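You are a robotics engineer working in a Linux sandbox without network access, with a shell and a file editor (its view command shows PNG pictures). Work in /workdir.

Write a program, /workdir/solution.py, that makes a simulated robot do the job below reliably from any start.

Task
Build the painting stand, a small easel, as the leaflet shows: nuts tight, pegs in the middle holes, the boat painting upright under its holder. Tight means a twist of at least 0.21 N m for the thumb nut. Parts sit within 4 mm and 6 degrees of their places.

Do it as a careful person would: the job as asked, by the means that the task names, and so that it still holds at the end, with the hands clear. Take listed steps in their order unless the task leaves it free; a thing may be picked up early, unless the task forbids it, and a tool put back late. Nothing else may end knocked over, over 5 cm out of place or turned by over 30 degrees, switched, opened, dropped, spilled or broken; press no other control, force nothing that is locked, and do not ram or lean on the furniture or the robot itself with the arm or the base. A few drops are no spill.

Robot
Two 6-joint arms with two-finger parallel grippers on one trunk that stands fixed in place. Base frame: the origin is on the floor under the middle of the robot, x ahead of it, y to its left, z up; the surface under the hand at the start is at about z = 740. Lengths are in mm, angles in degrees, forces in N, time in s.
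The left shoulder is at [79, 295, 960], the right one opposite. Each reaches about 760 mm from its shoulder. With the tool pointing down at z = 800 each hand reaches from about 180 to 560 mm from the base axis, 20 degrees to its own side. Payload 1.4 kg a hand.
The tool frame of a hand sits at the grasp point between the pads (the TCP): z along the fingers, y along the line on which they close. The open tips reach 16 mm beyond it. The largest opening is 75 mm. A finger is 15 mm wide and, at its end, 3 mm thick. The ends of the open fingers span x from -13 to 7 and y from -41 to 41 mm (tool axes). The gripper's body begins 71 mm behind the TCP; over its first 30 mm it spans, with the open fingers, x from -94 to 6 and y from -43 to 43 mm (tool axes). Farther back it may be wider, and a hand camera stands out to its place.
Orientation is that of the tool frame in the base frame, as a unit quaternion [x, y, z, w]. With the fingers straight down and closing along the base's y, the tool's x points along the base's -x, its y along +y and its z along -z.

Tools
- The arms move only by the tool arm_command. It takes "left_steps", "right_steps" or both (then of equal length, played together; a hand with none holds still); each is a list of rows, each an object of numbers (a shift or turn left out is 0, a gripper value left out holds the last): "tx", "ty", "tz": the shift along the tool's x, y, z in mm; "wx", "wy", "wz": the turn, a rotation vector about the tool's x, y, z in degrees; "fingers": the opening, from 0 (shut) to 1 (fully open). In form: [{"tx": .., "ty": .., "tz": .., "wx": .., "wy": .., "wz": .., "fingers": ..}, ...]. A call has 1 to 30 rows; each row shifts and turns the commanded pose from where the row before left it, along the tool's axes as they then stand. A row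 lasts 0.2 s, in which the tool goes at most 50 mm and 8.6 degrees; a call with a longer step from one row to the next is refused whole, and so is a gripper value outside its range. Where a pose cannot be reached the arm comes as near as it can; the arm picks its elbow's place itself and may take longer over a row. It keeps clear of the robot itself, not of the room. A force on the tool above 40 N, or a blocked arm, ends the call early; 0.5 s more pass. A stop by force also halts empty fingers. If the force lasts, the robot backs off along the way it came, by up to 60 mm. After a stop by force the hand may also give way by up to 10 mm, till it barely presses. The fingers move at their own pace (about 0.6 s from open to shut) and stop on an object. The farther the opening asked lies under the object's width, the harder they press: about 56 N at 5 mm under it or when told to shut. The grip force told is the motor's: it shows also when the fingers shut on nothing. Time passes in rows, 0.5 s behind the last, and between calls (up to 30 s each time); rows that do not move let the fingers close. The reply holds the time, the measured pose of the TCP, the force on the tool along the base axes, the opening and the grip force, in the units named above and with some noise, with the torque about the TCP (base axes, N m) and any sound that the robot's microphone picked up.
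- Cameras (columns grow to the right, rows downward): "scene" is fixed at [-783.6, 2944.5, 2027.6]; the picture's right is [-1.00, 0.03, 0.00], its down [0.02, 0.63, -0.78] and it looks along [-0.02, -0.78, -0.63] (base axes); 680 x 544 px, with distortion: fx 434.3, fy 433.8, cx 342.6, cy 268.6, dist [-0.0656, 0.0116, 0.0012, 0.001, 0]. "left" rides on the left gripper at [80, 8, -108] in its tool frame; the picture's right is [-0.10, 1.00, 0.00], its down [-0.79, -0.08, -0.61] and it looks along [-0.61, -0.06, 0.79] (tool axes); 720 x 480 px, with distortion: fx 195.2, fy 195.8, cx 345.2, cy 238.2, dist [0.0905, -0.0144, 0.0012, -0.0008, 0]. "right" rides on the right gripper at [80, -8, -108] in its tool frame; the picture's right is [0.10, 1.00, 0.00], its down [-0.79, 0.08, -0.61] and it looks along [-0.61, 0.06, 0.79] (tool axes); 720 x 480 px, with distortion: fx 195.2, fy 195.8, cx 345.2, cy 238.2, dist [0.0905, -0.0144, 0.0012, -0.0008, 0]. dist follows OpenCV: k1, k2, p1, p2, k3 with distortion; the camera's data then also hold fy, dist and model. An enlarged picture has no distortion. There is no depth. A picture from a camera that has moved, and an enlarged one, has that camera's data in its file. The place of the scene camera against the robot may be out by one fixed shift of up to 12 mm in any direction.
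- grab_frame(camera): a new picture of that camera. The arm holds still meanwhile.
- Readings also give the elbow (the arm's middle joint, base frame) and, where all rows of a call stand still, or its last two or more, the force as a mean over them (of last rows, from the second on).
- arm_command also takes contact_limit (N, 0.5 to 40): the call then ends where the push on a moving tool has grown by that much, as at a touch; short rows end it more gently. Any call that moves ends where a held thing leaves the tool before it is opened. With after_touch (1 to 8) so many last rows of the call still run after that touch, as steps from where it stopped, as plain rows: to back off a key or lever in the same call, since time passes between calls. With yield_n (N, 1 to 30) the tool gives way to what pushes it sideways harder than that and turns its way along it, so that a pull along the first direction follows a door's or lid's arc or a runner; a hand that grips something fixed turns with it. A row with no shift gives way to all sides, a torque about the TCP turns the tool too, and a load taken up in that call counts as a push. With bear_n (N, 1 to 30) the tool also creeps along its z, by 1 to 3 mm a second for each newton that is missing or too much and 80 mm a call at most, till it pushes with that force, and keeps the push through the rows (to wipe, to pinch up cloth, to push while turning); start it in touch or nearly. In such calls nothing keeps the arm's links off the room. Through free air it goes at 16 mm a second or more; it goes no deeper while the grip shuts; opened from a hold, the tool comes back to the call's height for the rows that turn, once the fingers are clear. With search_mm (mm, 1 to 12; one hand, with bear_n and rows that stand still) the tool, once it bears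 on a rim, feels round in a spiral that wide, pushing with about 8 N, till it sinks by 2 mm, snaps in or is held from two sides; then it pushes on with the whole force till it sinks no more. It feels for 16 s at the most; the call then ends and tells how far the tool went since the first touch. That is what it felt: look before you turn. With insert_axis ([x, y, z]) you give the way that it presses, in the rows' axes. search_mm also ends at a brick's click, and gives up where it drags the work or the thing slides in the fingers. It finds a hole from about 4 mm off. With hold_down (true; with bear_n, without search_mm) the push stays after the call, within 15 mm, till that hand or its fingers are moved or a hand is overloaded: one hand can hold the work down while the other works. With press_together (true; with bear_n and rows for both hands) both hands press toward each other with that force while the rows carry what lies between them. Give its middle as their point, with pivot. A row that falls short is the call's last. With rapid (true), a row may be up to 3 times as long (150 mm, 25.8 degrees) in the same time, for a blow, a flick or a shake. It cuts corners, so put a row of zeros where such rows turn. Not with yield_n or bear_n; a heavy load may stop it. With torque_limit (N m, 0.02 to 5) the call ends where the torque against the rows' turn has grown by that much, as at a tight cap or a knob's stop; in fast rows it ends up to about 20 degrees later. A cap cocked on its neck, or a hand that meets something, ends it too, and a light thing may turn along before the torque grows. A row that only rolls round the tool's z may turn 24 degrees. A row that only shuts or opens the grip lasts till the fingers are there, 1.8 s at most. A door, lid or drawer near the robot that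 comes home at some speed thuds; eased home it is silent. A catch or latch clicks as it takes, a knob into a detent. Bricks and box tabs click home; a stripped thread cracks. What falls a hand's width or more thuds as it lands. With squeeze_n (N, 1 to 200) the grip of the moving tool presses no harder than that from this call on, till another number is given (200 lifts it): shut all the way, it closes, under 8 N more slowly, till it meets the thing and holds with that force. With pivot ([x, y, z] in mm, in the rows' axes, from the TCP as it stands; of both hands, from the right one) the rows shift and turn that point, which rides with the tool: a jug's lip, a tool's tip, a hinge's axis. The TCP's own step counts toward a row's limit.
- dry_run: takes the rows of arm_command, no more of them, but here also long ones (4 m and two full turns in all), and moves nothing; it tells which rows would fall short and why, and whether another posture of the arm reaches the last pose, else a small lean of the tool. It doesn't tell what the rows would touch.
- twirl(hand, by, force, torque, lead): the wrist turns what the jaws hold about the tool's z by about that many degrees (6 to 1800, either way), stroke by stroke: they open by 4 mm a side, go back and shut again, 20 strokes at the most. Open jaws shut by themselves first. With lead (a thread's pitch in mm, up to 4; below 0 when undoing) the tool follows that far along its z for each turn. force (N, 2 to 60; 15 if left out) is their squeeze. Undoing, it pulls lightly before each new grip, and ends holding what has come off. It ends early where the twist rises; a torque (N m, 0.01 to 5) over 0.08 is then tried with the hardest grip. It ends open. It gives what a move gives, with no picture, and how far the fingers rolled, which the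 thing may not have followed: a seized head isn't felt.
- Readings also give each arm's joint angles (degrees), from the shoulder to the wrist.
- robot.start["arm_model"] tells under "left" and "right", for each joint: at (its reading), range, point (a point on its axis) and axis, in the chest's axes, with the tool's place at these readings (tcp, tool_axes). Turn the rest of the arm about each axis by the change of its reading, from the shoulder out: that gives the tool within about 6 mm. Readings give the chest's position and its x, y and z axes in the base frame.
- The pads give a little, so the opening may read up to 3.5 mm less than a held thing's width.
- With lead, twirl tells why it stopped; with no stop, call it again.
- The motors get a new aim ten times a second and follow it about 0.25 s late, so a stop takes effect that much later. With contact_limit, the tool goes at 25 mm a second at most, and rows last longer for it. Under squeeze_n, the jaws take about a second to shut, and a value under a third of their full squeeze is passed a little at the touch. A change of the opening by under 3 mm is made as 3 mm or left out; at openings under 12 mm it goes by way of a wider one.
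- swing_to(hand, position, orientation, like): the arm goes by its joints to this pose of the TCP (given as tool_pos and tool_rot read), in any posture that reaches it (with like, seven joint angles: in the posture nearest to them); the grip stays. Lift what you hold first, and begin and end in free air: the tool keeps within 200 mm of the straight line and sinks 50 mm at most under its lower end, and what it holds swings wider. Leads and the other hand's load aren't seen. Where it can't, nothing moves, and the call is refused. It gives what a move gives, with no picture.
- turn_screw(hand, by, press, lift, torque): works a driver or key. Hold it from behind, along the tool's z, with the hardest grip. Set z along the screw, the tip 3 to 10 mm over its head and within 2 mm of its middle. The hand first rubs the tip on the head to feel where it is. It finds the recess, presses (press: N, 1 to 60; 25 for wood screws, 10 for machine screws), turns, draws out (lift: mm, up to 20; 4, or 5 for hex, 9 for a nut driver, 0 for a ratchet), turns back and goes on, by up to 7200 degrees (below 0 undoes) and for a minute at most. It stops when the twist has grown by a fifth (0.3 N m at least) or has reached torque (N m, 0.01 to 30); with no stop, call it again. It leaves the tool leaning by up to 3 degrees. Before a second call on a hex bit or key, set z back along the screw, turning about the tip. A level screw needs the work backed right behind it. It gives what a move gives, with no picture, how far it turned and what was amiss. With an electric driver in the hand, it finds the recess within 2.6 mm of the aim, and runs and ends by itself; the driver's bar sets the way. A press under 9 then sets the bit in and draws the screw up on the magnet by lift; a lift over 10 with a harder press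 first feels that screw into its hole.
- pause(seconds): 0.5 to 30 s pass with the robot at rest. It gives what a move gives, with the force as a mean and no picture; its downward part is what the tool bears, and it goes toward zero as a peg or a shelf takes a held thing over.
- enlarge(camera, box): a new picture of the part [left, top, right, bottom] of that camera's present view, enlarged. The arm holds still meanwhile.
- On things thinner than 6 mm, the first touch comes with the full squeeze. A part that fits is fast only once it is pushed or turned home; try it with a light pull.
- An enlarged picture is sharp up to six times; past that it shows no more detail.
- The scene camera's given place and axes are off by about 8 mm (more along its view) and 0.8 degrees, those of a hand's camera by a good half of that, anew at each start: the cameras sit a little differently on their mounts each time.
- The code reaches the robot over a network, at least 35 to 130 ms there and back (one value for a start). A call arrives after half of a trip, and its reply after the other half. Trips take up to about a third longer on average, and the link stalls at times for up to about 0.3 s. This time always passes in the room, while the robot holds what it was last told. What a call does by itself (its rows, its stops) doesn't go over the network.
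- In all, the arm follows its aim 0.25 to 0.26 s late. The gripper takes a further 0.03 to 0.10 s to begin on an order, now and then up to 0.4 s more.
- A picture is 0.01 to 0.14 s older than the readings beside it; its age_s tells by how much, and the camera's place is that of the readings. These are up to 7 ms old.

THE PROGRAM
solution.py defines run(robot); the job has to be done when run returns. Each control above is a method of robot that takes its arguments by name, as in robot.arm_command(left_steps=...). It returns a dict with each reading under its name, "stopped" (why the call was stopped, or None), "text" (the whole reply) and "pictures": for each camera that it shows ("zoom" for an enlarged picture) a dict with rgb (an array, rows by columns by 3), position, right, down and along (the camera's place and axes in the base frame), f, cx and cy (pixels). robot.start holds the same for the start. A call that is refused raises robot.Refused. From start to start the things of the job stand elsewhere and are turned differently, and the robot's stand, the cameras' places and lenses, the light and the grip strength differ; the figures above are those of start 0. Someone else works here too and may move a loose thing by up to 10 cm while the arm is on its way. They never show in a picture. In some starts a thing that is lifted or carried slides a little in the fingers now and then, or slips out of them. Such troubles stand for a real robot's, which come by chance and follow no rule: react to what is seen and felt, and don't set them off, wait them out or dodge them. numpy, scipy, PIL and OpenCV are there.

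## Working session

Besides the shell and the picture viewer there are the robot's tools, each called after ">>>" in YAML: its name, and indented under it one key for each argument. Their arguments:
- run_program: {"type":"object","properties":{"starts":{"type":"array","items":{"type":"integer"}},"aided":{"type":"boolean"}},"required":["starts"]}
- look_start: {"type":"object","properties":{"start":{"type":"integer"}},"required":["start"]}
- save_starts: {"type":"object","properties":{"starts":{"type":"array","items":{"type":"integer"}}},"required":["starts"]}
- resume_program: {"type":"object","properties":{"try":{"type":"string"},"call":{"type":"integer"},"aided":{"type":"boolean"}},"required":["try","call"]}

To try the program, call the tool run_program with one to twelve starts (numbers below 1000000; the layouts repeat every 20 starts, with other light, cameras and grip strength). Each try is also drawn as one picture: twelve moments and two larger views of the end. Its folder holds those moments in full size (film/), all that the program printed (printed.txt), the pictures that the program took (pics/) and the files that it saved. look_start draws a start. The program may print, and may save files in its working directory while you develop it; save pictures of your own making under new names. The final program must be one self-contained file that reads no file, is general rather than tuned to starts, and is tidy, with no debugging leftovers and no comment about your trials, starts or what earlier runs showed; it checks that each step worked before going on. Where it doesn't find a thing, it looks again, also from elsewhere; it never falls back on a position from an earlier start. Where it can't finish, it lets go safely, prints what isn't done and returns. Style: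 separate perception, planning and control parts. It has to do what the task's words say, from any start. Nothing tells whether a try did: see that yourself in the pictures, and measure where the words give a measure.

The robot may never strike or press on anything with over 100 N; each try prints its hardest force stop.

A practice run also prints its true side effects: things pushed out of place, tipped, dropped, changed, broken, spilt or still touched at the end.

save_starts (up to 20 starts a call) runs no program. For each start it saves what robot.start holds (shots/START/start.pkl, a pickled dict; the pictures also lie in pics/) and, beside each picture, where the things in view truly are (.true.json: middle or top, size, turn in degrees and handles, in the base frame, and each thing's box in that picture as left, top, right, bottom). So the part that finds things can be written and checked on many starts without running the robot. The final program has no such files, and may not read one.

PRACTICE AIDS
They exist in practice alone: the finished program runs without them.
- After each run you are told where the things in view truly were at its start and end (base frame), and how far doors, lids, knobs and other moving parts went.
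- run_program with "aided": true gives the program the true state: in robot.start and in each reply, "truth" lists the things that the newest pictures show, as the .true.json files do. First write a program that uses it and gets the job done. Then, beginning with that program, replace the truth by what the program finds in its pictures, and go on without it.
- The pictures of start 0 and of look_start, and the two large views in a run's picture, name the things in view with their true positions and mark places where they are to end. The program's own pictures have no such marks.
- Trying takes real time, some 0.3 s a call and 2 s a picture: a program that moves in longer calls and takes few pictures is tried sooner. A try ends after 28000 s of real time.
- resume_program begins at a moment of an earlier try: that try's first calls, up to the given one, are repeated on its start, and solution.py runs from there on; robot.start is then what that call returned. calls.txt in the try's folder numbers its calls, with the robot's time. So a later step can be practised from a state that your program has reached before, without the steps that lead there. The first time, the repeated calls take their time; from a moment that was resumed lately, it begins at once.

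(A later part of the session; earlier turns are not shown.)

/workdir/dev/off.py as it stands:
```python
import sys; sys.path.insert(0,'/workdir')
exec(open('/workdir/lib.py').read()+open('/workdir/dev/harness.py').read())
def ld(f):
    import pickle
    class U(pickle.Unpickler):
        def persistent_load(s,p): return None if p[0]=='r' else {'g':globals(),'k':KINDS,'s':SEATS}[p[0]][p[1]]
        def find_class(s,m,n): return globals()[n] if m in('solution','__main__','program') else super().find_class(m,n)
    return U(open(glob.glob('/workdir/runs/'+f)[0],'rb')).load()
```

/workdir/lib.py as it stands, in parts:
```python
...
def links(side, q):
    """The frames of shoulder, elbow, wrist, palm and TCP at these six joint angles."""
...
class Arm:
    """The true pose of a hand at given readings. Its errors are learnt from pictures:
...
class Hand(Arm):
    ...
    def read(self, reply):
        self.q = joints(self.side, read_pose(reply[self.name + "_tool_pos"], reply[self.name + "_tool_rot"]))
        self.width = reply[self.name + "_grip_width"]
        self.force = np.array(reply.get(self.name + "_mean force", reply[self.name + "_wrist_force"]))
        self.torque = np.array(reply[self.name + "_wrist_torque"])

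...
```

```bash
cd /workdir && cat src/50_scene.py src/62_grasp.py
```

```text
# =============================================================================
# Perception: the things on the table and in the hands
# =============================================================================

def row_of(xs, y):
    return np.c_[xs, np.full(len(xs), y)]


PAINTING_SIGNS = [("dark", 30, row_of((-40, -15, 15, 40), -15), True), ("dark", 5, row_of((-40, 0, 40), -34), True),
                  ("dark", 5, row_of((-40, 0, 40), -47), False), ("paper", 160, row_of((-50, -20, 10), -8), True),
                  *(("sea", 42, row_of((46 * s, 52 * s, 58 * s), -8), True) for s in (-1, 1)),
                  *(("sea", 42, row_of((72 * s, 76 * s), -8), False) for s in (-1, 1))]
LEAFLET_SIGNS = [*(("paper", z, row_of(np.arange(160, 205, 11) * s, z * 0.36 - 96), True) for s in (-1, 1) for z in (12, 60)),
                 *(("paper", 0, row_of(np.arange(20, 205, 36) * s, -106), False) for s in (-1, 1)),
                 *(("paper", 12, row_of((220 * s, 226 * s), -94), False) for s in (-1, 1))]
KIT = ["painting", "mast", "upright", "upright", "rail", "ledge", "peg rack", "holder", "nut", "nut"]


@functools.lru_cache(maxsize=None)
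def signs(kind, rest):
    special = {"painting": PAINTING_SIGNS, "leaflet": LEAFLET_SIGNS}
    return special.get(kind.name) or signature(kind.shape, kind.rests[rest])


def on_table(pose, mm, degrees):
    """The covariance of a part that is known to rest on the table, though not quite where."""
    return doubt((mm, mm, 0.3), (0.15, 0.15, degrees), inv(pose) @ shift(*pose[:2, 3], TABLE))


def in_fingers(thing, mm, degrees):
    """The covariance of a held part that may have slid and turned between the pads."""
    return doubt((mm, 0.2, mm), (0.4, degrees, 0.4), inv(thing.place.pose) @ shift(*PAD))


class Thing:
    def __init__(self, kind, pose, covariance):
        self.kind, self.shape = kind, kind.shape
        self.place = Place(pose, covariance)

    @property
    def pose(self):
        return self.place.carrier.tool() @ self.place.pose if self.place.carrier else self.place.pose

    @property
    def middle(self):
        return apply(self.pose, self.shape.middle)

    @property
    def corners(self):
        return apply(self.pose, self.shape.corners)

    @property
    def slotted(self):
        """Whether this is the painting, standing in the slot of its rest."""
        return self.kind.name == "painting" and self.pose[2, 3] > TABLE + 3


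class Scene:
    def __init__(self, arms):
        self.estimator = Estimator(arms)
        self.things, self.lost, self.table_rim = [], [], None

    def named(self, name):
        return [thing for thing in self.things if thing.kind.name == name]

    def bodies(self, but=()):
        return [(thing.shape, thing.pose) for thing in self.things if thing not in but]

    def add(self, thing):
        self.things.append(thing)
        self.estimator.track(thing.place)

    def remove(self, thing):
        self.things.remove(thing)
        self.estimator.forget(thing.place)

    def lose(self, thing):
        """A thing is not where it was believed to be; it has to be looked for."""
        self.put(thing, thing.pose, doubt(0, 0))
        self.remove(thing)
        self.lost.append(thing)

    def put(self, thing, pose, covariance, carrier=None):
        self.estimator.forget(thing.place)
        thing.place = Place(pose, covariance, carrier)
        self.estimator.track(thing.place)

    def loosen(self, thing, covariance):
        """It may have shifted by so much since it was last seen."""
        self.estimator.loosen(thing.place, covariance)

    def see_fingers(self, shot):
        """Learn from a picture of its own fingers how a camera sits."""
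        fit = fit_part(shot, gripper(shot.widths[shot.arm])[0], shot.tools[shot.arm], doubt(4, 0.8))
        if fit.found > 0.4:
            self.estimator.update(shot, {Place(np.eye(4), doubt(0, 0), shot.arm): fit})

    def fit(self, shot, thing, wider=0):
        shot.refresh()
        covariance = self.estimator.expected(shot, thing.place) + doubt(0.5, 0.3, shift(*thing.shape.middle)) + wider
        others = [(other.shape, other.place.pose_in(shot)) for other in self.things if other is not thing]
        return fit_part(shot, thing.shape, thing.place.pose_in(shot), covariance, shot.grippers + others)

    def sight(self, shot, *things, least=0.4):
        """Correct the places of things by a picture; one that does not show where due is sought
        a little farther off. Returns whether the picture shows them all."""
        fits = {}
        for thing in things:
            fit = self.fit(shot, thing)
            enough = least - 0.1 * min(fit.count / 400, 1)
            if fit.count >= 40 and fit.found < enough:
                wider = in_fingers(thing, 7, 5) if thing.place.carrier else doubt(7, 3, shift(*thing.shape.middle))
                refit = self.fit(shot, thing, wider)
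                if refit.count >= 40 and refit.found > max(enough + 0.05, fit.found + 0.15):
                    self.loosen(thing, wider)
                    fit = refit
            if fit.count >= 12 and fit.found >= enough:
                fits[thing.place] = fit
        if fits:
            self.estimator.update(shot, fits)
        return len(fits) == len(things)

    def best_shots(self, shots, thing):
        """Those of the shots that show most of a thing, the largest picture of it first."""
        worth = {}
        for shot in shots:
            points = apply(thing.pose, thing.shape.skin)
            pixels = shot.project(points)
            shown = cv2.remap(shot.materials["open"], pixels[None].astype(np.float32), None, cv2.INTER_LINEAR).mean()
            if shown > 0.5:
                worth[shot] = shown ** 2 * shot.f[0] / np.linalg.norm(points.mean(0) - shot.pose[:3, 3])
        return sorted(worth, key=worth.get, reverse=True)

    def crowds(self, thing):
        """Whether a thing would lie inside one that is known."""
        inner = apply(thing.pose, (thing.shape.skin + thing.shape.middle) / 2)
        return any((other.shape.distance(apply(inv(other.pose), inner), 5) < 1).mean() > 0.15 for other in self.things)

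    def find(self, chart, kind, rests=(0,), mm=3.0, tries=4):
        """The likeliest thing of this kind in the chart that is not yet known, or None."""
        guesses = [(score, pose @ kind.rests[rest]) for rest in rests
                   for score, pose in chart.candidates(signs(kind, rest), kind.period(kind.rests[rest]))]
        guesses.sort(key=lambda guess: -guess[0])
        things = [(score, Thing(kind, pose, on_table(pose, mm, 4))) for score, pose in guesses if score > 0.2]
        things = list(itertools.islice(((score, thing) for score, thing in things
                                        if not self.crowds(thing) and self.best_shots(chart.views, thing)), tries))
        best, most = None, 0.45
        for score, thing in things:
            if score > 0.55 * things[0][0]:
                fits = [self.fit(shot, thing) for shot in self.best_shots(chart.views, thing)[:2]]
                found = np.mean([fit.found for fit in fits])
                if found > 0.35 and (2 * found + score) / 3 > most:
                    best, most = thing, (2 * found + score) / 3
        return best

    def adopt(self, thing, shots):
        """Take in a thing that was found. Parts and the rests on which they come count as things of their own."""
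        self.add(thing)
        for shot in self.best_shots(shots, thing):
            self.sight(shot, thing, least=0.5)
        parts = []
        if thing.kind.name == "peg rack":
            self.remove(thing)
            parts = [("peg rest", thing.pose), *(("peg", thing.pose @ pose) for pose in RACKED)]
        if thing.slotted:
            for rest in self.named("painting rest"):
                self.remove(rest)
            parts = [("painting rest", thing.pose @ inv(thing.kind.rests[0]))]
        for name, pose in parts:
            self.add(Thing(KINDS[name], pose, on_table(pose, 1.5, 2)))

    def find_base(self, shots):
        """Find the base in the shot that shows it best, and learn the arms' errors from all shots of it."""
        kind = KINDS["base"]
        charts = [Chart([shot], (160, -400), (760, 400)) for shot in shots]
        for chart in sorted(charts, key=lambda chart: -chart.candidates(signs(kind, 0), count=1)[0][0]):
            base, first = self.find(chart, kind, mm=8), chart.views[0]
            if base:
                self.add(base)
                self.loosen(base, on_table(base.pose, 25, 4))
                for shot in sorted(self.best_shots(shots, base), key=lambda shot: (shot is not first, shot.arm is not first.arm)):
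                    self.sight(shot, base, least=0.5)
                return base
        return None

    def find_rest(self, shots):
        """Find the leaflet, the other parts and the rim of the table."""
        leaflet = self.find(Chart(shots, (90, -560), (930, 560)), KINDS["leaflet"])
        if leaflet:
            self.adopt(leaflet, shots)
        for name in KIT:
            thing = self.find(Chart(shots), KINDS[name])
            if thing:
                self.adopt(thing, shots)
            else:
                self.lost.append(Thing(KINDS[name], self.named("base")[0].pose, doubt(0, 0)))
        chart = Chart(shots)
        self.table_rim = ConvexHull(chart.grid[ndimage.binary_opening(chart.layer("table", 0) > 0.7, iterations=4)]).equations

    def find_lost(self, thing, shots):
        """Find a lost thing, whichever way up it lies. Returns whether the shots show it."""
        found = self.find(Chart(shots), thing.kind, range(len(thing.kind.rests)))
        if found:
            thing.place = found.place
            self.lost.remove(thing)
            self.adopt(thing, shots)
        return found is not None

    def inland(self, points):
        """How far inside the table's rim the outermost of these points lies."""
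        return -(points[..., :2] @ self.table_rim[:, :2].T + self.table_rim[:, 2]).max((-1, -2))

    def lies_there(self, shot, thing):
        """Whether the colours in a shot leave no doubt that a thing lies where it is believed to."""
        rests = thing.kind.rests
        rest = max(range(len(rests)), key=lambda k: max(
            (thing.pose @ same)[2, :3] @ rests[k][2, :3] - abs((thing.pose @ same)[2, 3] - TABLE - rests[k][2, 3]) / 100
            for same in thing.kind.alike))
        same = max(thing.kind.alike, key=lambda same: (thing.pose @ same)[2, :3] @ rests[rest][2, :3])
        spot, reach = thing.pose @ same @ inv(rests[rest]), thing.shape.size.max() / 2 + 30
        shot.refresh()
        chart = Chart([shot], spot[:2, 3] - reach, spot[:2, 3] + reach, unseen=1.0)
        return chart.score(signs(thing.kind, rest), spot) > 0.45


# =============================================================================
# Planning: grasps, and the way of a part to its place
# =============================================================================

def pinches(axis, width, points, merit=0.0, depths=(3, 7, 10, 12.5), at=np.eye(4), step=10):
    """Rows (tool pose in the part's frame, width, merit): the jaws close along the axis and
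    have one of the points this far beyond the TCP; the fingers may come from any side."""
    square = frame(np.roll(axis, 1), axis) @ turn(X, 90)
    return [(at @ shift(*point) @ square @ turn(Y, angle) @ flip @ shift(-PAD[0], 0, -depth), width,
             merit - 0.35 * abs(depth - 5) - 0.03 * k)
            for k, point in enumerate(points) for angle in range(0, 360, step) for flip in ROUND[::6] for depth in depths]


def along(axis, places, through=(0, 0, 0)):
    return [np.add(through, place * axis) for place in places]


@functools.lru_cache(maxsize=None)
def grasps(kind):
    """All ways to hold a part: (tool poses in its frame, widths, merits)."""
    rows = {
        "base": lambda: pinches(Y, 40.4, along(X, (0, -25, 25), -16 * Z), depths=(4,), at=BEAM),
        "upright": lambda: [row for z in (110, 90, 130, 150, 172) for axis, width, merit in ((X, 24, 0), (Y, 18, -4))
                            for row in pinches(axis, width, [z * Z], merit - abs(z - 105) / 25)],
        "mast": lambda: pinches(X, 30, along(Z, (235, 260, 285, 200, 155))) + pinches(Y, 12, along(Z, (260, 155)), -4),
        "rail": lambda: pinches(Y, 24, along(X, (0, 45), 9.5 * Z), depths=(7, 10, 11.5, 13)) + pinches(Z, 14, along(X, (0, 45), 7 * Z), -4),
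        "ledge": lambda: (pinches(Y, 5, along(X, (0, -45, 45, -80, 80), (0, -19.5, 26)), depths=(11, 12.5))
                          + pinches(Y, 44, along(X, (0, -45, 45), 14 * Z), 3)),
        "painting": lambda: pinches(Y, 16, [(x, 0, z) for z in (166, 145, 120, 90) for x in (-50, 50)] + [(0, 0, 166)], depths=(5,)),
        "holder": lambda: pinches(X, 56, along(Y, (-8, -17, 2), 15 * Z), step=5) + pinches(Y, 52, [15 * Z], step=5),
        "peg": lambda: pinches(X, 20, along(Z, (2.5, 5)), depths=(7, 10, 12)) + pinches(X, 12.2, [22 * Z], -2),
        "nut": lambda: pinches(X, 28, [9.5 * Z], depths=(10, 12.5), step=5),
    }[kind.name]()
    rows = [(same @ tool, width, merit) for same in kind.alike[:6] for tool, width, merit in rows]
    return tuple(np.array(column, float) for column in zip(*rows))


def spread(width):
    """How far the jaws open to pass round a thing of this width."""
    return np.minimum(width + 15, WIDEST)


def comfort(tools, hand):
    """A merit for how far the joints stay from their limits."""
    return 1.5 * np.log(np.clip(leeway(hand.solve(tools)), 1, 22) / 5)


class Goal:
    """Poses at which a part may be let go, the shift from there to where its way in begins,
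    and by how much it is turned on its way in."""

    def __init__(self, poses, entry=40 * Z, merits=0.0, twist=0):
        self.poses, self.entry, self.twist = np.reshape(poses, (-1, 4, 4)), np.asarray(entry, float), twist
        self.merits = np.broadcast_to(merits, len(self.poses))

    def merit(self, space, tools, widths):
        """For each grasp: how well it suits the best of the poses, and which that is."""
        ends = (self.poses[:, None] @ tools).reshape(-1, 4, 4)
        shares = np.linspace(0, 1, int(np.linalg.norm(self.entry) / 45) + 2)
        widths = np.tile(widths, len(self.poses))
        room = space.allows(np.array([ends, backed(ends, 20), backed(ends, 45)]), np.minimum(widths + 9, WIDEST))
        turned = [(self.poses[:, None] @ turn(Z, angle) @ tools).reshape(-1, 4, 4) for angle in range(0, self.twist + 1, 30)]
        way = np.array(turned[1:] + [shift(*self.entry * share) @ turned[-1] for share in shares[1:]])
        alive = room > 0
        room[alive] = np.minimum(room[alive], space.allows(way[:, alive], widths[alive]))
        merit = np.where(room > 1, np.minimum(room, 8) * 0.5 + comfort(ends, space.hand), -np.inf)
        merit = merit.reshape(len(self.poses), -1) + self.merits[:, None]
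        return merit.max(0), merit.argmax(0)


class Move:
    """One hand takes a thing and brings it to a pose, its goal or a stop on the way. In the thing's
    frame, pick is the tool as it comes to it, opened this far, and tool as it holds it."""

    def __init__(self, merit=-np.inf, thing=None, hand=None, pick=None, tool=None, width=0, opening=0, pose=None, last=False):
        self.merit, self.thing, self.hand, self.pose, self.last = merit, thing, hand, pose, last
        self.pick, self.tool, self.width, self.opening = pick, tool, width, opening


def best_of(moves):
    return max(moves, key=lambda move: move.merit, default=Move())


class Router:
    """Plans how a thing that lies on the table gets to a goal. The painting may be taken
    askew while it stands in its slot: the closing jaws then turn it, rest and all."""

    def __init__(self, scene, hands, thing):
        self.thing, self.hands = thing, hands
        self.others = scene.bodies(but=(thing,))
        self.spaces = {hand: Space(hand, self.others, other=False) for hand in hands}
        self.tools, self.widths, self.merits = grasps(thing.kind)
        self.every = np.ones(len(self.tools), bool)
        self.first = {}
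        for hand in hands:
            skews = np.array([0, -8, 8, -16, 16, -23, 23] if thing.slotted else [0])
            merit = np.array([self.takes(hand, thing.pose, self.every, skew) - abs(skew) ** 1.5 / 12 for skew in skews])
            self.first[hand] = merit.max(0) + self.merits, skews[merit.argmax(0)]

    def askew(self, among, skew):
        """These grasps turned about the upright through their pads, and how far the jaws must open."""
        tools = self.tools[among]
        return about(shift(*apply(tools, PAD).T), turn(Z, skew)) @ tools, spread(self.widths[among] + 2 * abs(skew))

    def takes(self, hand, pose, among, skew=0):
        """How well each grasp among some takes the thing from this pose, or sets it down there."""
        merit = np.full(len(self.tools), -np.inf)
        among = among & ((pose @ self.tools)[:, 2, 2] < 0.2)
        if among.any():
            tools, openings = self.askew(among, skew)
            tools = pose @ tools
            space = Space(hand, self.others + [(self.thing.shape, pose)], other=False)
            room = space.allows(np.array([tools, backed(tools, 20), backed(tools, 45), raised(tools, 45)]), openings)
            alive = room > 1
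            room[alive] = np.minimum(room[alive], self.spaces[hand].allows(tools[None, alive], self.widths[among][alive] - 3) - 1)
            merit[among] = np.where(room > 1, np.minimum(room, 3) + comfort(tools, hand) - tools[:, 2, 2] * 2, -np.inf)
        return merit

    def ends(self, hand, goal, among):
        merit, which = np.full(len(self.tools), -np.inf), np.zeros(len(self.tools), int)
        if among.any():
            merit[among], which[among] = goal.merit(self.spaces[hand], self.tools[among], self.widths[among])
        return merit, which

    def usable(self, hand):
        return np.isfinite(self.first[hand][0])

    def move(self, hand, merit, poses, last):
        """The best move, given each grasp's merit and pose at the far end."""
        first, skews = self.first[hand]
        k = (merit + first).argmax()
        (pick,), (opening,) = self.askew([k], skews[k])
        return Move(merit[k] + first[k], self.thing, hand, pick, self.tools[k], self.widths[k], opening,
                    np.broadcast_to(poses, self.tools.shape)[k], last)

    def direct(self, goal):
        ends = {hand: self.ends(hand, goal, self.usable(hand)) for hand in self.hands}
        return best_of(self.move(hand, merit, goal.poses[which], True) for hand, (merit, which) in ends.items())

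    def stop(self, pose):
        return best_of(self.move(hand, self.takes(hand, pose, self.usable(hand)), pose, False) for hand in self.hands)

    def by_way_of(self, goal, stops):
        """The best move to one of the (pose, merit) stops from which the goal can be reached."""
        best = Move()
        if any(self.usable(hand).any() for hand in self.hands):
            last = {hand: self.ends(hand, goal, self.every)[0] + self.merits for hand in self.hands}
            for pose, worth in stops:
                onward = max((self.takes(hand, pose, np.isfinite(last[hand])) + last[hand]).max() for hand in self.hands)
                if onward + worth > best.merit:
                    move = self.stop(pose)
                    move.merit = min(move.merit, onward) + worth + 0.1 * min(max(move.merit, onward), 20) - 2
                    best = best_of((best, move))
        return best


def next_move(scene, hands, things, goal):
    """The best move toward a goal with any of these things; its merit is -inf if there is none."""
    routers = [Router(scene, hands, thing) for thing in things]
    move = best_of(router.direct(goal) for router in routers)
    if move.merit > 0:
        return move
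    hop = best_of(router.by_way_of(goal, stops_for(scene, router.thing)) for router in routers)
    return hop if hop.merit > move.merit + 5 else move


def move_aside(scene, hands, thing, site):
    """The best move that takes a thing off a building site, turning it as little as can be."""
    router = Router(scene, hands, thing)
    stops = [(pose, worth - np.dot(gap(thing.pose, pose), (0.005, 0.02 * (thing.kind.name != "nut"))))
             for pose, worth in stops_for(scene, thing, taken=[(BASE, site)])]
    moves = (router.stop(pose) for pose, _ in sorted(stops, key=lambda stop: -stop[1]))
    return next((move for move in moves if np.isfinite(move.merit)), Move())


def drags(scene, hands, thing):
    """The best way to draw a low thing toward where it is easier to take, with shut fingers
    pressed on its top: (hand, tool at the touch in the thing's frame, shift), or None."""
    middle, others = thing.middle, scene.bodies(but=(thing,))
    top = np.r_[middle[:2], thing.corners[:, 2].max()]
    best, most = None, -np.inf
    for hand in hands:
        outward = unit((middle - hand.root[:3, 3]) * (1, 1, 0))
        yaw, pitch, roll = (a.ravel() for a in np.meshgrid(heading(outward) + np.array([-30, -15, 0, 15, 30]),
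                                                           np.arange(-10, 71, 5), (-90, -45, 0, 45, 90)))
        turned = tool_pose((0, 0, 0), yaw, pitch, roll)
        tips = apply(turned, [(6.5, 0, 16), (-5, 0, 16)])
        tools = shift(*(top - 4 * outward - tips[np.arange(len(tips)), tips[..., 2].argmin(1)]).T) @ turned
        space = Space(hand, others, other=False)
        for angle in range(0, 360, 30):
            way = 50 * turn(Z, angle)[:3, 0]
            clear = elbow_room(scene, thing, shift(*np.outer(way, (0.5, 1))) @ thing.pose)
            far = np.linalg.norm(np.abs((middle + way)[:2]) - (390, 270))
            worth = np.minimum(clear[1], 60) / 2 - far
            if clear.min() > 3 and worth + 20 > most:
                room = space.allows(np.array([raised(tools, 30), tools, shift(*way) @ tools]), 0)
                merit = np.where(room > 1, np.minimum(room, 20) + worth, -np.inf)
                if merit.max() > most:
                    best, most = (hand, inv(thing.pose) @ tools[merit.argmax()], way), merit.max()
    return best


def strokes(space, nut):
    """Tool poses that turn a nut at this pose as far clockwise as the arm allows in one grip."""
    angles, best = np.arange(360, -361, -7.5), []
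    for tilt in (10, 16, 22, 28, 34):
        tools = nut @ turn(Z, angles) @ shift(z=6.5) @ turn(Y, -tilt) @ DOWN @ shift(-1, 0, -15)
        fine = (space.allows(tools[None], 40) > 1.5) & (leeway(space.hand.solve(tools)) > 5)
        runs = [list(run) for good, run in itertools.groupby(range(len(angles)), fine.__getitem__) if good]
        longest = max(runs, key=len, default=[])
        spare = max(len(longest) - 21, 0)
        longest = longest[spare // 2:][:21]
        if len(longest) > len(best) + 1:
            best = tools[longest]
    return best
```

```bash
cd /workdir && cat src/44_estimate.py | sed -n 1,75p; wc -l runs/032_start3/lead.txt; tail -60 runs/032_start3/printed.txt; tail -45 runs/032_start3/lead.txt
```

```text
# =============================================================================
# Perception: where the hands and the things truly are, from all sightings
# =============================================================================

SHAKE = doubt(0.5, 0.15)                         # how far a hand is off in ways that are not learnt


class Arm:
    """The true pose of a hand at given readings. Its errors are learnt from pictures:
    joint zeros, the stand's shift and tilt, the joints' give under weight, the camera's seat."""

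    USUAL = np.r_[np.zeros(11), 0.05, 0.03, 0.35, 0.8, 0.0, np.zeros(6)]
    SPREAD = np.r_[1.0, 1.0, 1.5, 3.0, 3.0, 3.0, 12, 12, 12, 0.8, 0.8, 0.04, 0.06, 0.3, 0.5, 0.7, 3, 3, 5, 0.5, 0.5, 0.5]
    WEIGHTS = np.array([0.0137, 0.0098, 0.0044, 0.0039, 0.0078])
    CENTRES = [(0, 0, 130), (120, 0, 55), (0, 0, -50), (0, 0, -10), (-25, 0, -95)]

    def __init__(self, side, seat):
        self.side, self.seat = side, seat
        self.root = shift(60, 300 * side, 960)
        self.errors = self.USUAL.copy()
        self.q, self.width = np.zeros(6), WIDEST

    def axes(self, frames):
        """A point on the axis of each joint but the first, and its direction."""
        shoulder, elbow, wrist, palm = frames[:4]
        ways = [T[..., :3, 1] for T in (shoulder, elbow, wrist)] + [self.side * palm[..., :3, k] for k in (0, 2)]
        return np.stack([T[..., :3, 3] for T in (shoulder, elbow, wrist, palm, palm)], -2), np.stack(ways, -2)

    def torques(self, q):
        """Gravity's torque in N m on all joints but the first."""
        frames = links(self.side, q)
        points, ways = self.axes(frames)
        beyond = np.triu(np.ones((5, 5))) * self.WEIGHTS
        centres = np.stack([apply(T, centre) for T, centre in zip(frames, self.CENTRES)], -2)
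        levers = beyond @ centres - beyond.sum(1)[:, None] * points
        return levers[..., 0] * ways[..., 1] - levers[..., 1] * ways[..., 0]

    def stand(self):
        return about(self.root, from_step(np.r_[self.errors[6:11], 0]))

    def skew(self, torques):
        """By how much the joints truly stand off their readings."""
        return self.errors[:6] + np.insert(self.errors[11:16] * torques, 0, 0, axis=-1)

    def frames(self, q):
        stand = self.stand()
        return [stand @ T for T in links(self.side, q + self.skew(self.torques(q)))]

    def tool(self, q=None):
        return self.frames(self.q if q is None else q)[-1]

    def mount(self):
        """The camera's pose in the tool frame."""
        return self.seat @ from_step(self.errors[16:])

    def solve(self, tool):
        """The joint readings at which the hand truly has this pose."""
        true = joints(self.side, inv(self.stand()) @ tool)
        q = true - self.skew(self.torques(true - self.errors[:6]))
        return np.where(true[..., 2:3] < 16, true, q)

    def slopes(self, q):
        """The tool's steps (base frame) for a unit of each error."""
        stand, torques = self.stand(), self.torques(q)
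        points, ways = self.axes(links(self.side, q + self.skew(torques)))
        points, ways = np.vstack([self.root[:3, 3], points]), np.vstack([-self.side * Z, ways])
        screws = carry(stand) @ np.c_[np.radians(np.cross(points, ways)), ways].T
        return np.hstack([screws, carry(stand @ self.root)[:, :5], screws[:, 1:] * torques, np.zeros((6, 6))])

    def camera_slopes(self, q):
        return np.hstack([self.slopes(q)[:, :16], carry(self.tool(q) @ self.mount())])


101 runs/032_start3/lead.txt
CP base call=69 t=107
[69] take upright left m=10.0 last=True at [379. 335. 761.] z=[ 0.  3. -9.] w=24.0 skew=0
  s9 l upright 0.70/174 [ 0.2  0.7 -0.9 -0.3 -0.2  0. ] x1 
  s10 l upright* 0.72/110 [ 0.   1.5 -0.3 -0.5  0.1 -0.1] x0 
  width 23.0
  s11 l upright* 0.53/110 [ 0.   0.7 -0.  -0.4  0.   0.1] x0 
  s12 l base 0.76/137 [ 0.4 -1.4 -0.3  0.1  0.5  0.5] upright* 0.60/119 [-0.  -0.3  0.1  0.2  0.   0.1] x3 
  s13 r base 0.65/324 [ 1.1 -1.3  0.9 -0.1 -0.4  0.1] upright* 0.59/188 [-1.  -3.3 -0.6  0.6 -0.7  0.7] x5 
  s14 r base 0.49/547 [ 2.5  1.4 -0.5  0.3 -0.5 -0.5] upright* 0.43/78 [-0.1  1.3 -1.8  0.5 -0.2  0.7] x10 
    [-0.2 -1.1 39.1] 1.5 0.7
    [-0.2  1.4 37.6] 1.7 1.1
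    [-1.2  2.4 37.4] 5.0 1.1
    [-0.3  1.9 37. ] 3.8 1.1
    [-0.5  2.3 36.9] 7.1 1.1
    [-1.5  2.6 36.9] 5.3 1.1
    [ 0.   2.6 36.7] 7.0 1.1
    [-0.1  3.5 36.5] 6.1 1.1
    [ 0.2  3.2 36.5] 3.4 1.1
    wiggle 3 [ 0.1 -2.2 26.5] -0.0
    [-0.8 -0.  26.4] 9.1 1.1
    [ 0.   1.6 26. ] 8.2 1.1
    [-0.5  3.  25.7] 8.6 1.1
    [-0.2  2.7 25.4] 7.6 1.1
    [-0.4  2.8 25.2] 8.8 1.1
    [-0.6  3.2 24.9] 7.2 1.1
    [-0.1  3.  24.7] 6.9 1.1
    [-0.2  3.  24.4] 7.6 1.1
    wiggle 3 [-0.7  4.  23.7] 5.9
    wiggle 5 [-1.2  3.1 22.8] 13.4
    wiggle 7 [-2.1 -0.5 18.6] 6.5
    [-1.   0.  18.3] 10.0 1.1
    [-0.9  1.6 18.1] 11.4 1.1
    [-1.6  1.9 17.6] 13.1 1.1
    wiggle 3 [-0.2  5.5 17.3] 9.7
    wiggle 5 [ 0.   4.9 16.4] 10.0
    wiggle 7 [ 1.3 -1.2  7.9] 3.2
    [ 2.1 -0.7  7.4] 10.9 1.1
    [1.5 1.  7.1] 13.8 1.1
    wiggle 3 [0.5 3.6 6.2] 9.2
    wiggle 5 [0.5 1.8 3.3] 6.7
    [0.8 1.5 2.7] 9.2 1.1
    [0.7 1.9 2.1] 10.8 1.1
    [0.7 2.2 1.7] 13.7 1.1
  s15 l upright* 0.44/79 [ 0.2 -0.9  0.6 -0.5 -0.1  0. ] x0 
  s16 l base 0.78/134 [-0.1 -2.1 -0.   0.4  0.1 -0.3] upright* 0.48/77 [ 0.  -0.4  0.1 -0.7  0.1 -0. ] x2 
  pushed 4.5
  s17 r base 0.61/395 [ 2.3  1.   0.7  0.  -0.1  0.1] upright* 0.62/116 [ 0.5  1.7  0.2 -0.4 -0.1  0.6] x2 
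  s18 r base 0.49/538 [ 0.8  0.8 -1.7 -0.1 -0.4 -0.4] upright* 0.39/88 [-1.   0.9  0.3 -0.   0.1 -0.6] x10 
    [-0.3  1.   2.7] 1.2 -1.5
    [-1.1  1.5  0.5] 2.7 -0.2
    [0.1 1.3 0.3] 3.6 1.2
    [-0.2  2.3  0.1] 7.7 1.2
    [ 0.4  2.3 -0. ] 7.2 1.2
    [-1.2  2.6 -0.4] 8.1 1.2
  s19 l upright* 0.40/77 [-0.1 -0.3  0.  -0.2 -0.2 -0. ] x0 
  s20 l base 0.79/125 [-2.1 -0.4  0.4  0.2  0.1  0. ] upright* 0.50/74 [ 0.  -0.   0.1 -0.6  0.1 -0. ] x1 
  pushed 0.6
  s21 l base 0.73/141 [ 0.5 -0.5 -0.7 -0.   0.1  0.1] upright 0.50/100 [ 1.1  0.4  0.3 -1.1  0.1 -0. ] x1 
result upright [ 0.4 -0.7  0.9] [-0.7 -0.   0. ]
CP left upright call=142 t=238
1 26.91 -13.52 152.67 -18.68 105.07 10.03 0.3 0.92 0.47 -0.21 0.33 0.51 -4.9 4.0 2.5 0.19 0.18 -0.08 0
1 26.67 -13.43 152.97 -19.35 105.08 10.11 0.57 1.09 0.71 -0.11 0.31 0.69 -3.24 1.51 5.57 0.13 0.42 -0.07 1
1 27.11 -13.48 153.2 -19.6 105.59 10.24 0.39 1.35 0.77 0.16 -0.22 0.75 -2.24 2.59 4.22 0.09 0.31 -0.09 1
1 27.07 -13.42 153.31 -19.87 105.63 10.28 0.26 1.62 0.78 0.58 -0.79 0.77 -3.66 1.14 7.75 0.18 0.46 -0.01 1
1 26.82 -13.43 153.32 -19.92 105.36 10.05 0.38 1.91 0.8 1.0 -1.09 1.02 -4.43 0.74 6.01 0.21 0.42 0.1 1
1 26.93 -13.35 153.35 -20.06 105.21 10.12 0.39 2.13 0.8 1.57 -1.24 1.2 -3.05 1.75 7.57 0.24 0.39 0.06 1
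1 26.85 -13.1 153.31 -20.35 105.14 10.05 0.48 2.12 0.85 2.36 -1.31 1.45 -4.82 2.71 6.93 0.22 0.29 0.01 1
1 26.9 -13.08 153.15 -20.04 105.15 10.13 0.53 2.13 1.1 2.78 -1.4 1.63 -3.17 2.44 3.91 0.23 0.0 -0.02 1
1 27.11 -12.0 153.45 -19.62 105.57 11.15 0.31 1.05 0.81 2.37 -1.81 0.61 -2.4 0.2 0.3 0.03 -0.33 0.13 0
1 26.89 -12.0 154.53 -21.77 105.34 10.7 0.5 1.72 1.32 1.18 -1.97 0.28 -2.9 -0.4 9.6 0.26 0.53 0.31 0
1 27.13 -11.59 154.78 -22.84 105.46 10.39 0.45 2.0 1.59 1.0 -2.24 0.27 -5.25 1.72 9.06 0.18 0.22 0.34 1
1 27.09 -11.38 155.28 -24.07 105.53 10.19 0.44 2.16 1.44 1.91 -2.58 0.45 -2.95 -0.14 9.05 0.25 0.25 0.39 1
1 27.14 -11.33 155.15 -23.82 105.54 10.27 0.38 2.32 1.46 2.47 -2.93 0.56 -7.16 3.0 8.69 0.25 0.18 0.38 1
1 27.08 -11.27 155.19 -23.93 105.49 10.24 0.39 2.46 1.48 3.06 -3.23 0.69 -4.93 1.27 9.57 0.26 0.18 0.38 1
1 26.87 -11.17 155.23 -24.13 105.21 10.18 0.61 2.56 1.5 3.75 -3.24 0.89 -7.97 1.87 8.4 0.23 0.07 0.46 1
1 27.02 -11.14 155.26 -24.17 105.34 10.26 0.7 2.68 1.53 4.39 -3.38 1.02 -3.65 3.25 7.57 0.24 -0.03 0.31 1
1 27.02 -10.96 154.95 -23.76 105.38 10.29 0.78 2.65 1.9 4.54 -3.56 1.11 -4.45 2.86 8.32 0.2 -0.09 0.35 1
1 27.4 -10.61 155.4 -24.96 105.93 9.87 0.39 2.3 1.46 5.75 -4.11 1.54 -3.7 0.2 6.5 0.28 -0.23 0.26 0
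1 27.42 -10.53 155.27 -24.61 105.57 9.22 0.38 2.23 1.59 5.41 -3.74 2.18 -3.5 3.4 14.1 0.41 0.24 0.04 0
1 27.13 -10.53 155.59 -24.17 105.06 9.4 0.67 2.22 1.27 4.98 -3.23 2.0 -4.8 0.9 7.3 0.26 -0.15 0.32 0
1 27.34 -10.45 155.99 -24.97 105.45 9.85 0.51 2.91 1.56 4.2 -3.41 2.58 -5.3 2.3 10.9 0.42 0.2 0.05 0
1 27.35 -10.11 156.17 -25.8 105.69 10.04 0.35 3.3 1.71 4.16 -3.82 2.97 -8.9 4.23 12.83 0.38 -0.08 0.03 1
1 27.17 -10.01 156.4 -26.23 105.73 10.21 0.37 3.64 1.66 4.48 -4.28 3.18 -9.67 3.3 14.66 0.49 0.15 0.03 1
1 26.86 -9.16 156.47 -27.7 105.34 10.42 0.67 2.79 1.59 5.96 -3.89 2.98 -6.3 2.3 10.7 0.41 -0.16 0.11 0
1 26.93 -9.04 156.48 -27.69 105.14 10.11 0.6 2.66 1.58 5.96 -3.68 3.29 -4.7 2.5 10.8 0.37 -0.13 0.02 0
1 27.09 -8.37 156.77 -27.02 105.08 11.18 0.44 2.0 1.29 5.3 -3.62 2.21 -2.8 1.0 3.6 0.26 -0.66 0.16 0
1 27.2 -8.26 157.3 -28.13 104.95 11.0 0.57 2.85 1.85 3.76 -3.18 1.72 -5.8 2.7 11.9 0.28 0.12 0.22 0
1 27.19 -7.98 158.06 -29.93 105.17 10.84 0.7 3.53 1.71 3.86 -2.95 1.38 -8.74 3.12 15.21 0.3 0.04 0.28 1
1 27.51 -7.02 158.29 -31.58 105.65 10.1 0.39 2.57 1.48 5.52 -3.42 2.12 -5.4 2.0 10.1 0.25 -0.14 0.11 0
1 27.43 -6.71 158.17 -31.11 105.44 10.29 0.47 2.26 1.61 5.06 -3.21 1.93 -4.2 0.9 7.4 0.24 -0.54 0.14 0
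1 27.46 -6.67 158.54 -31.69 105.4 10.31 0.39 2.62 1.57 5.35 -3.16 2.16 -8.5 5.6 10.6 0.28 0.06 0.01 0
1 27.4 -6.46 158.57 -31.94 105.47 10.48 0.38 2.94 1.58 5.64 -3.18 2.23 -6.39 3.11 11.83 0.29 -0.04 0.13 1
1 27.42 -6.27 158.7 -32.35 105.57 10.55 0.37 3.2 1.55 6.14 -3.28 2.22 -8.9 3.7 15.12 0.34 0.0 0.03 1
1 27.46 -6.5 158.77 -32.66 105.92 10.54 0.26 0.53 0.24 0.61 -0.66 0.31 -1.6 0.5 -3.4 -0.08 -0.54 -0.02 0
-1 70.82 10.86 143.98 -31.81 123.94 101.11 0.25 0.18 0.25 -0.36 0.28 0.32 0.2 -0.5 1.2 -0.02 -0.02 0.04 0
-1 62.24 6.7 140.81 -32.64 86.44 -44.03 0.07 0.27 0.21 -0.22 0.05 -0.08 -1.3 -4.0 2.1 -0.02 0.01 -0.01 0
1 27.66 -6.11 159.46 -34.09 105.83 10.19 0.23 0.66 0.5 0.33 -0.82 0.38 5.7 -0.5 0.4 0.11 0.06 -0.01 0
1 27.24 -5.53 159.97 -35.38 105.29 10.04 0.68 0.72 0.52 0.58 -0.45 0.53 -0.7 -0.8 2.8 0.15 0.18 0.11 0
1 27.93 -5.37 160.22 -35.96 106.14 10.18 0.47 1.24 0.59 0.5 -0.91 0.55 -1.1 3.2 3.8 0.1 0.14 -0.04 0
1 27.75 -5.12 160.45 -36.76 105.88 9.95 0.44 1.56 0.45 1.13 -1.11 0.81 -4.72 1.25 8.48 0.23 0.52 0.08 1
1 27.9 -5.04 160.41 -36.78 106.02 10.03 0.27 1.86 0.37 1.71 -1.44 1.0 -4.45 2.48 7.91 0.26 0.44 0.02 1
1 27.66 -4.91 160.23 -36.54 106.02 9.95 0.34 2.05 0.48 2.02 -1.77 1.25 -8.11 2.57 9.32 0.22 0.35 0.11 1
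1 27.6 -5.09 160.3 -36.7 106.08 9.93 0.36 0.48 0.23 0.45 -0.36 0.32 0.5 -2.8 -2.9 0.01 -0.07 0.19 0
1 27.64 -5.08 160.21 -36.62 106.12 9.96 0.32 0.46 0.32 0.37 -0.4 0.3 -0.71 -0.65 0.77 0.07 0.02 0.04 1
1 29.81 -21.51 159.77 -19.67 107.23 10.93 0.58 0.38 -0.33 1.52 0.66 0.54 0.5 0.5 -2.5 0.0 -0.03 -0.05 0
```

```bash
cd /workdir && cat > dev/k1.py <<'E'
exec(open('/workdir/dev/off.py').read())
import sys
D=np.vstack([np.loadtxt(f) for f in glob.glob('/workdir/runs/*/lead.txt')])
arm={s:Arm(s,np.eye(4)) for s in (1,-1)}
T=[];L=[]
for r in D:
    a=arm[int(r[0])];q=r[1:7];F=r[13:16];M=r[16:19]
    tool=links(a.side,q)[-1]
    Jp=[];Jr=[]
    for j in range(6):
        t2=links(a.side,q+0.01*np.eye(6)[j])[-1]
        Jp.append((t2[:3,3]-tool[:3,3])/1000/np.radians(0.01)); Jr.append(Rotation.from_matrix(t2[:3,:3]@tool[:3,:3].T).as_rotvec()/np.radians(0.01))
    T.append(-(np.array(Jp)@F+np.array(Jr)@M));L.append(r[7:13])
T=np.array(T);L=np.array(L)
np.set_printoptions(precision=3)
for j in range(6):
    A=np.c_[L[:,j],np.ones(len(L))];c=np.linalg.lstsq(A,T[:,j],rcond=None)[0]
    print(j,c,np.std(T[:,j]-A@c),np.ptp(L[:,j]))
E
OMP_NUM_THREADS=1 python3 dev/k1.py; sed -n 1,180p src/10_geometry.py | grep -n "^def \|^class "
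```

```text
0 [0.331 0.026] 0.287149374096491 1.13
1 [ 1.015 -0.219] 0.716954826489628 6.0
2 [ 0.964 -0.017] 1.0387929671829912 3.2199999999999998
3 [0.15 0.08] 0.7565025475362905 8.1
4 [ 0.163 -0.043] 0.16361054577632633 5.69
5 [0.133 0.   ] 0.11991064056067767 3.65
19:def unit(v):
23:def cross_matrix(v):
27:def shift(x=0.0, y=0.0, z=0.0):
34:def turn(axis, degrees):
41:def frame(x, z, origin=(0, 0, 0)):
50:def inv(T):
54:def apply(T, points):
60:def about(T, motion):
65:def from_step(step):
72:def to_step(T):
76:def gap(A, B):
82:def blend(A, B, share):
86:def heading(v):
90:def wrap(angle, period=360):
94:class Solid:
113:def box(xs, ys, zs, tone="wood", at=np.eye(4)):
117:def ring(radius, sides=16):
122:def rod(radius, zs, tone="wood", sides=16):
126:def oblong(width, depth):
130:class Shape:
```

```bash
cd /workdir && grep -h "stopped" runs/0[23]*/printed.txt | cut -c1-200 | sed 's/\[[0-9]*\]//' | sed 's/[0-9.]\+/N/g' | sort | uniq -c | sort -rn | head -20; grep -n "CP \|take \|Trouble\|result\|stopped" runs/031_start4/printed.txt | cut -c1-170 | head -60
```

```text
      6    stopped: stopped in row N (left hand): the held thing left the tool; the commanded pose is now the measured one
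      2    stopped: stopped in row N (right hand): the torque grew by the amount asked; the commanded pose is now the measured one
      2    stopped: stopped in row N (left hand): the arm was blocked; the commanded pose is now the measured one
      1 dict_keys(['stopped', 'text', 'time_s', 'left_tool_pos', 'left_tool_rot', 'left_wrist_force', 'left_mean force', 'left_wrist_torque', 'left_grip_width', 'left_gripper_force', 'left_joint angles', 'lef
      1    stopped: stopped in row N (left hand): the torque grew by the amount asked; the commanded pose is now the measured one
2:CP survey call=30 t=48
3:[30] take base left m=11.4 last=True at [422.  17. 791.] z=[  1.   2. -10.] w=40.4 skew=0
10:CP base call=51 t=84
11:[51] take upright left m=10.0 last=True at [280. 338. 761.] z=[-0.  3. -9.] w=24.0 skew=0
82:result upright [0.1 0.5 1. ] [-0.6  0.2 -0. ]
83:CP left upright call=154 t=272
84:[154] take upright left m=10.3 last=False at [325. 334. 761.] z=[  0.   0. -10.] w=24.0 skew=0
92:[176] take upright left m=10.2 last=True at [535. 231. 760.] z=[-0. -5. -9.] w=24.0 skew=0
118:result upright [-0.1  0.2  0.9] [-0.4  0.1  0.1]
119:CP right upright call=218 t=371
120:[218] take rail left m=10.3 last=True at [379. 386. 760.] z=[-0. -5. -9.] w=24.0 skew=0
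155:result rail [0.3 0.3 0.9] [-0.4  0.4 -0.2]
156:CP rail call=271 t=447
157:[271] take mast left m=9.4 last=True at [203. 463. 759.] z=[  0.   0. -10.] w=30.0 skew=0
160:  [280] stopped: stopped in row 7 (left hand): the held thing left the tool; the commanded pose is now the measured one
161:Trouble: the mast has slipped out of the fingers
166:[289] take mast left m=8.8 last=True at [197. 517. 758.] z=[  0.  -2. -10.] w=30.0 skew=0
170:  [299] stopped: stopped in row 16 (left hand): the held thing left the tool; the commanded pose is now the measured one
171:Trouble: the left hand met something on its way
176:[308] take mast left m=9.3 last=True at [367. 470. 758.] z=[  0.   0. -10.] w=30.0 skew=0
178:  [318] stopped: stopped in row 7 (left hand): the held thing left the tool; the commanded pose is now the measured one
179:Trouble: the mast has slipped out of the fingers
184:[327] take mast left m=9.3 last=True at [368. 471. 758.] z=[  0.   0. -10.] w=30.0 skew=0
232:result mast [ 0.1 -1.   0.3] [ 0.7 -0.  -0. ]
233:CP mast call=405 t=652
234:[405] take peg left m=10.6 last=True at [ 262. -166.  770.] z=[  0.   0. -10.] w=20.0 skew=0
257:result peg [-3.6  1.2 -0.6] [ 1.7  1.3 -0.4]
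270:result peg [-1.1  1.1  1. ] [ 0.7  2.2 -0.3]
271:CP left peg call=473 t=770
272:[473] take peg right m=10.9 last=True at [ 265. -227.  770.] z=[  0.   0. -10.] w=20.0 skew=0
296:result peg [-1.   0.8  2.2] [ 2.1 -1.5 -0. ]
297:CP right peg call=512 t=827
298:[512] take ledge left m=6.6 last=True at [442. 340. 777.] z=[  0.   0. -10.] w=5.0 skew=0
303:  [525] stopped: stopped in row 3 (left hand): the held thing left the tool; the commanded pose is now the measured one
313:Trouble: the ledge has slipped out of the fingers
316:Trouble: the ledge is not to be found
319:Trouble: the ledge is not to be found
322:Trouble: the ledge is not to be found
325:Trouble: the ledge is not to be found
```

```bash
cd /workdir && sed -n '157,190p;298,313p' runs/031_start4/printed.txt | cut -c1-190; sed -n '276,281p;515,526p' runs/031_start4/calls.txt | cut -c1-220
```

```text
[271] take mast left m=9.4 last=True at [203. 463. 759.] z=[  0.   0. -10.] w=30.0 skew=0
  s48 l mast 0.90/119 [ 0.5 -0.9 -0.6 -0.1 -0.  -0. ] x0 
  colours 0.58
  [280] stopped: stopped in row 7 (left hand): the held thing left the tool; the commanded pose is now the measured one
Trouble: the mast has slipped out of the fingers
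  s49 l base 0.66/704 [ 2.7  1.1  2.7 -0.   0.1  0.1] x7 
[285] search mast[204. 382. 788.]
  s50 l mast 0.35/186 [ 1.  -1.  -0.9 -0.2 -1.5 -0.3] mast 0.36/186 [ 2.4  0.1 -0.5 -0.9 -1.2 -1.5] x-1 NO
  s51 l mast 0.89/140 [-1.8 -0.5  2.5  0.1 -2.  -0.1] x2 
[289] take mast left m=8.8 last=True at [197. 517. 758.] z=[  0.  -2. -10.] w=30.0 skew=0
  s52 l mast 0.91/95 [ 4.3 -1.6 -2.6 -0.1  0.2 -0.1] x3 
  s53 l mast* 0.83/66 [ 0.  -3.4 -1.9 -1.5  0.1 -0. ] x1 
  width 29.2
  [299] stopped: stopped in row 16 (left hand): the held thing left the tool; the commanded pose is now the measured one
Trouble: the left hand met something on its way
  s54 l base 0.65/702 [ 0.4  0.5  0.9  0.1  0.1 -0. ] x1 
[304] search mast[354. 383. 852.]
  s55 l mast 0.73/213 [-1.  -0.3  1.1  0.2 -1.   0.4] x1 
  s56 l mast 0.68/213 [ 2.5  0.7 -0.9 -0.1  0.1 -0.4] x4 
[308] take mast left m=9.3 last=True at [367. 470. 758.] z=[  0.   0. -10.] w=30.0 skew=0
  s57 l mast 0.93/117 [-1.  -0.5 -0.7 -0.2  0.1  0. ] x0 
  [318] stopped: stopped in row 7 (left hand): the held thing left the tool; the commanded pose is now the measured one
Trouble: the mast has slipped out of the fingers
  s58 l base 0.65/703 [ 0.7  0.3  0.8  0.1  0.  -0. ] x1 
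[323] search mast[321. 404. 787.]
  s59 l mast 0.74/191 [-0.2 -0.  -1.8  0.  -0.5  0.3] x1 
  s60 l mast 0.80/226 [ 2.   0.5 -0.  -0.1 -0.1 -0.4] x3 
[327] take mast left m=9.3 last=True at [368. 471. 758.] z=[  0.   0. -10.] w=30.0 skew=0
  s61 l mast 0.93/117 [-1.4 -0.5 -0.2 -0.1  0.2  0. ] x0 
  s62 l mast* 0.88/79 [ 0.2 -0.5  0.   0.2  0.   0. ] x0 
  width 29.2
  s63 l mast* 0.86/81 [-0.2  2.4 -0.5 -0.3  0.   0.1] x1 
  s64 l base 0.00/0 [-0.  0. -0.  0.  0. -0.] mast* 0.86/81 [-0.1  0.2 -0.6  0.1  0.   0.1] x0 NO
  s65 r base 0.53/512 [-0.2 -2.4  3.3  0.3 -0.1  0. ] mast* 0.71/144 [ 0.3 -0.4 -1.7  0.  -0.2  0. ] x3 
[512] take ledge left m=6.6 last=True at [442. 340. 777.] z=[  0.   0. -10.] w=5.0 skew=0
  s103 l ledge 0.58/278 [-1.9 -2.1 -0.3 -0.1  0.1  0.4] x1 
  s104 l ledge* 0.53/161 [-0.1  0.3 -0.7 -0.5  0.5  0. ] x1 
  width 4.4
  s105 l ledge* 0.47/140 [ 0.1 -0.1 -6.4 -0.5 -0.3  0.1] x6 
  [525] stopped: stopped in row 3 (left hand): the held thing left the tool; the commanded pose is now the measured one
  s106 l base 0.62/564 [-1.   1.8  1.2 -0.1 -0.6  0.1] ledge* 0.20/155 [ 0.1  1.2 -1.8 -0.4 -0.7 -0.4] ledge* 0.27/161 [-0.   1.6 -3.3 -3.1 -0.8 -0.2] x2 NO
  s107 r base 0.40/704 [ 2.5 -2.1  0.4  0.6 -0.  -0.6] ledge* 0.10/318 [-1.4 -0.7 -1.7 -0.  -0.3  0.2] ledge* 0.64/400 [  0.5   2.5 -24.2  -2.5  -0.3  -0.3] x16 
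  s108 r base 0.33/756 [ 1.8  2.4 -0.3 -0.4 -0.2 -0.2] ledge* 0.48/390 [-1.6  1.6 -1.6 -2.   0.  -0. ] x37 
    [-0.2  0.3 12.6] 3.8 1.0
    [0.  0.3 8.7] 1.3 2.4
    [ 0.  -0.5  5.1] -2.3 1.3
    [0.7 0.9 3.1] 0.9 1.1
    [-1.5 -1.4 -3.1] 2.0 1.0
    [ 0.2  0.4 -6. ] 1.4 1.1
Trouble: the ledge has slipped out of the fingers
276 461.3 s arm_command
277 462.4 s arm_command
278 463.4 s arm_command
279 464.6 s arm_command
280 466.8 s arm_command
281 467.7 s arm_command
515 843.7 s arm_command
516 843.8 s enlarge
517 845.7 s arm_command
518 846.9 s arm_command
519 847.8 s arm_command
520 849.0 s arm_command
521 851.1 s arm_command
522 851.1 s enlarge
523 860.2 s arm_command
524 860.2 s enlarge
525 862.2 s arm_command
526 863.1 s arm_command
```

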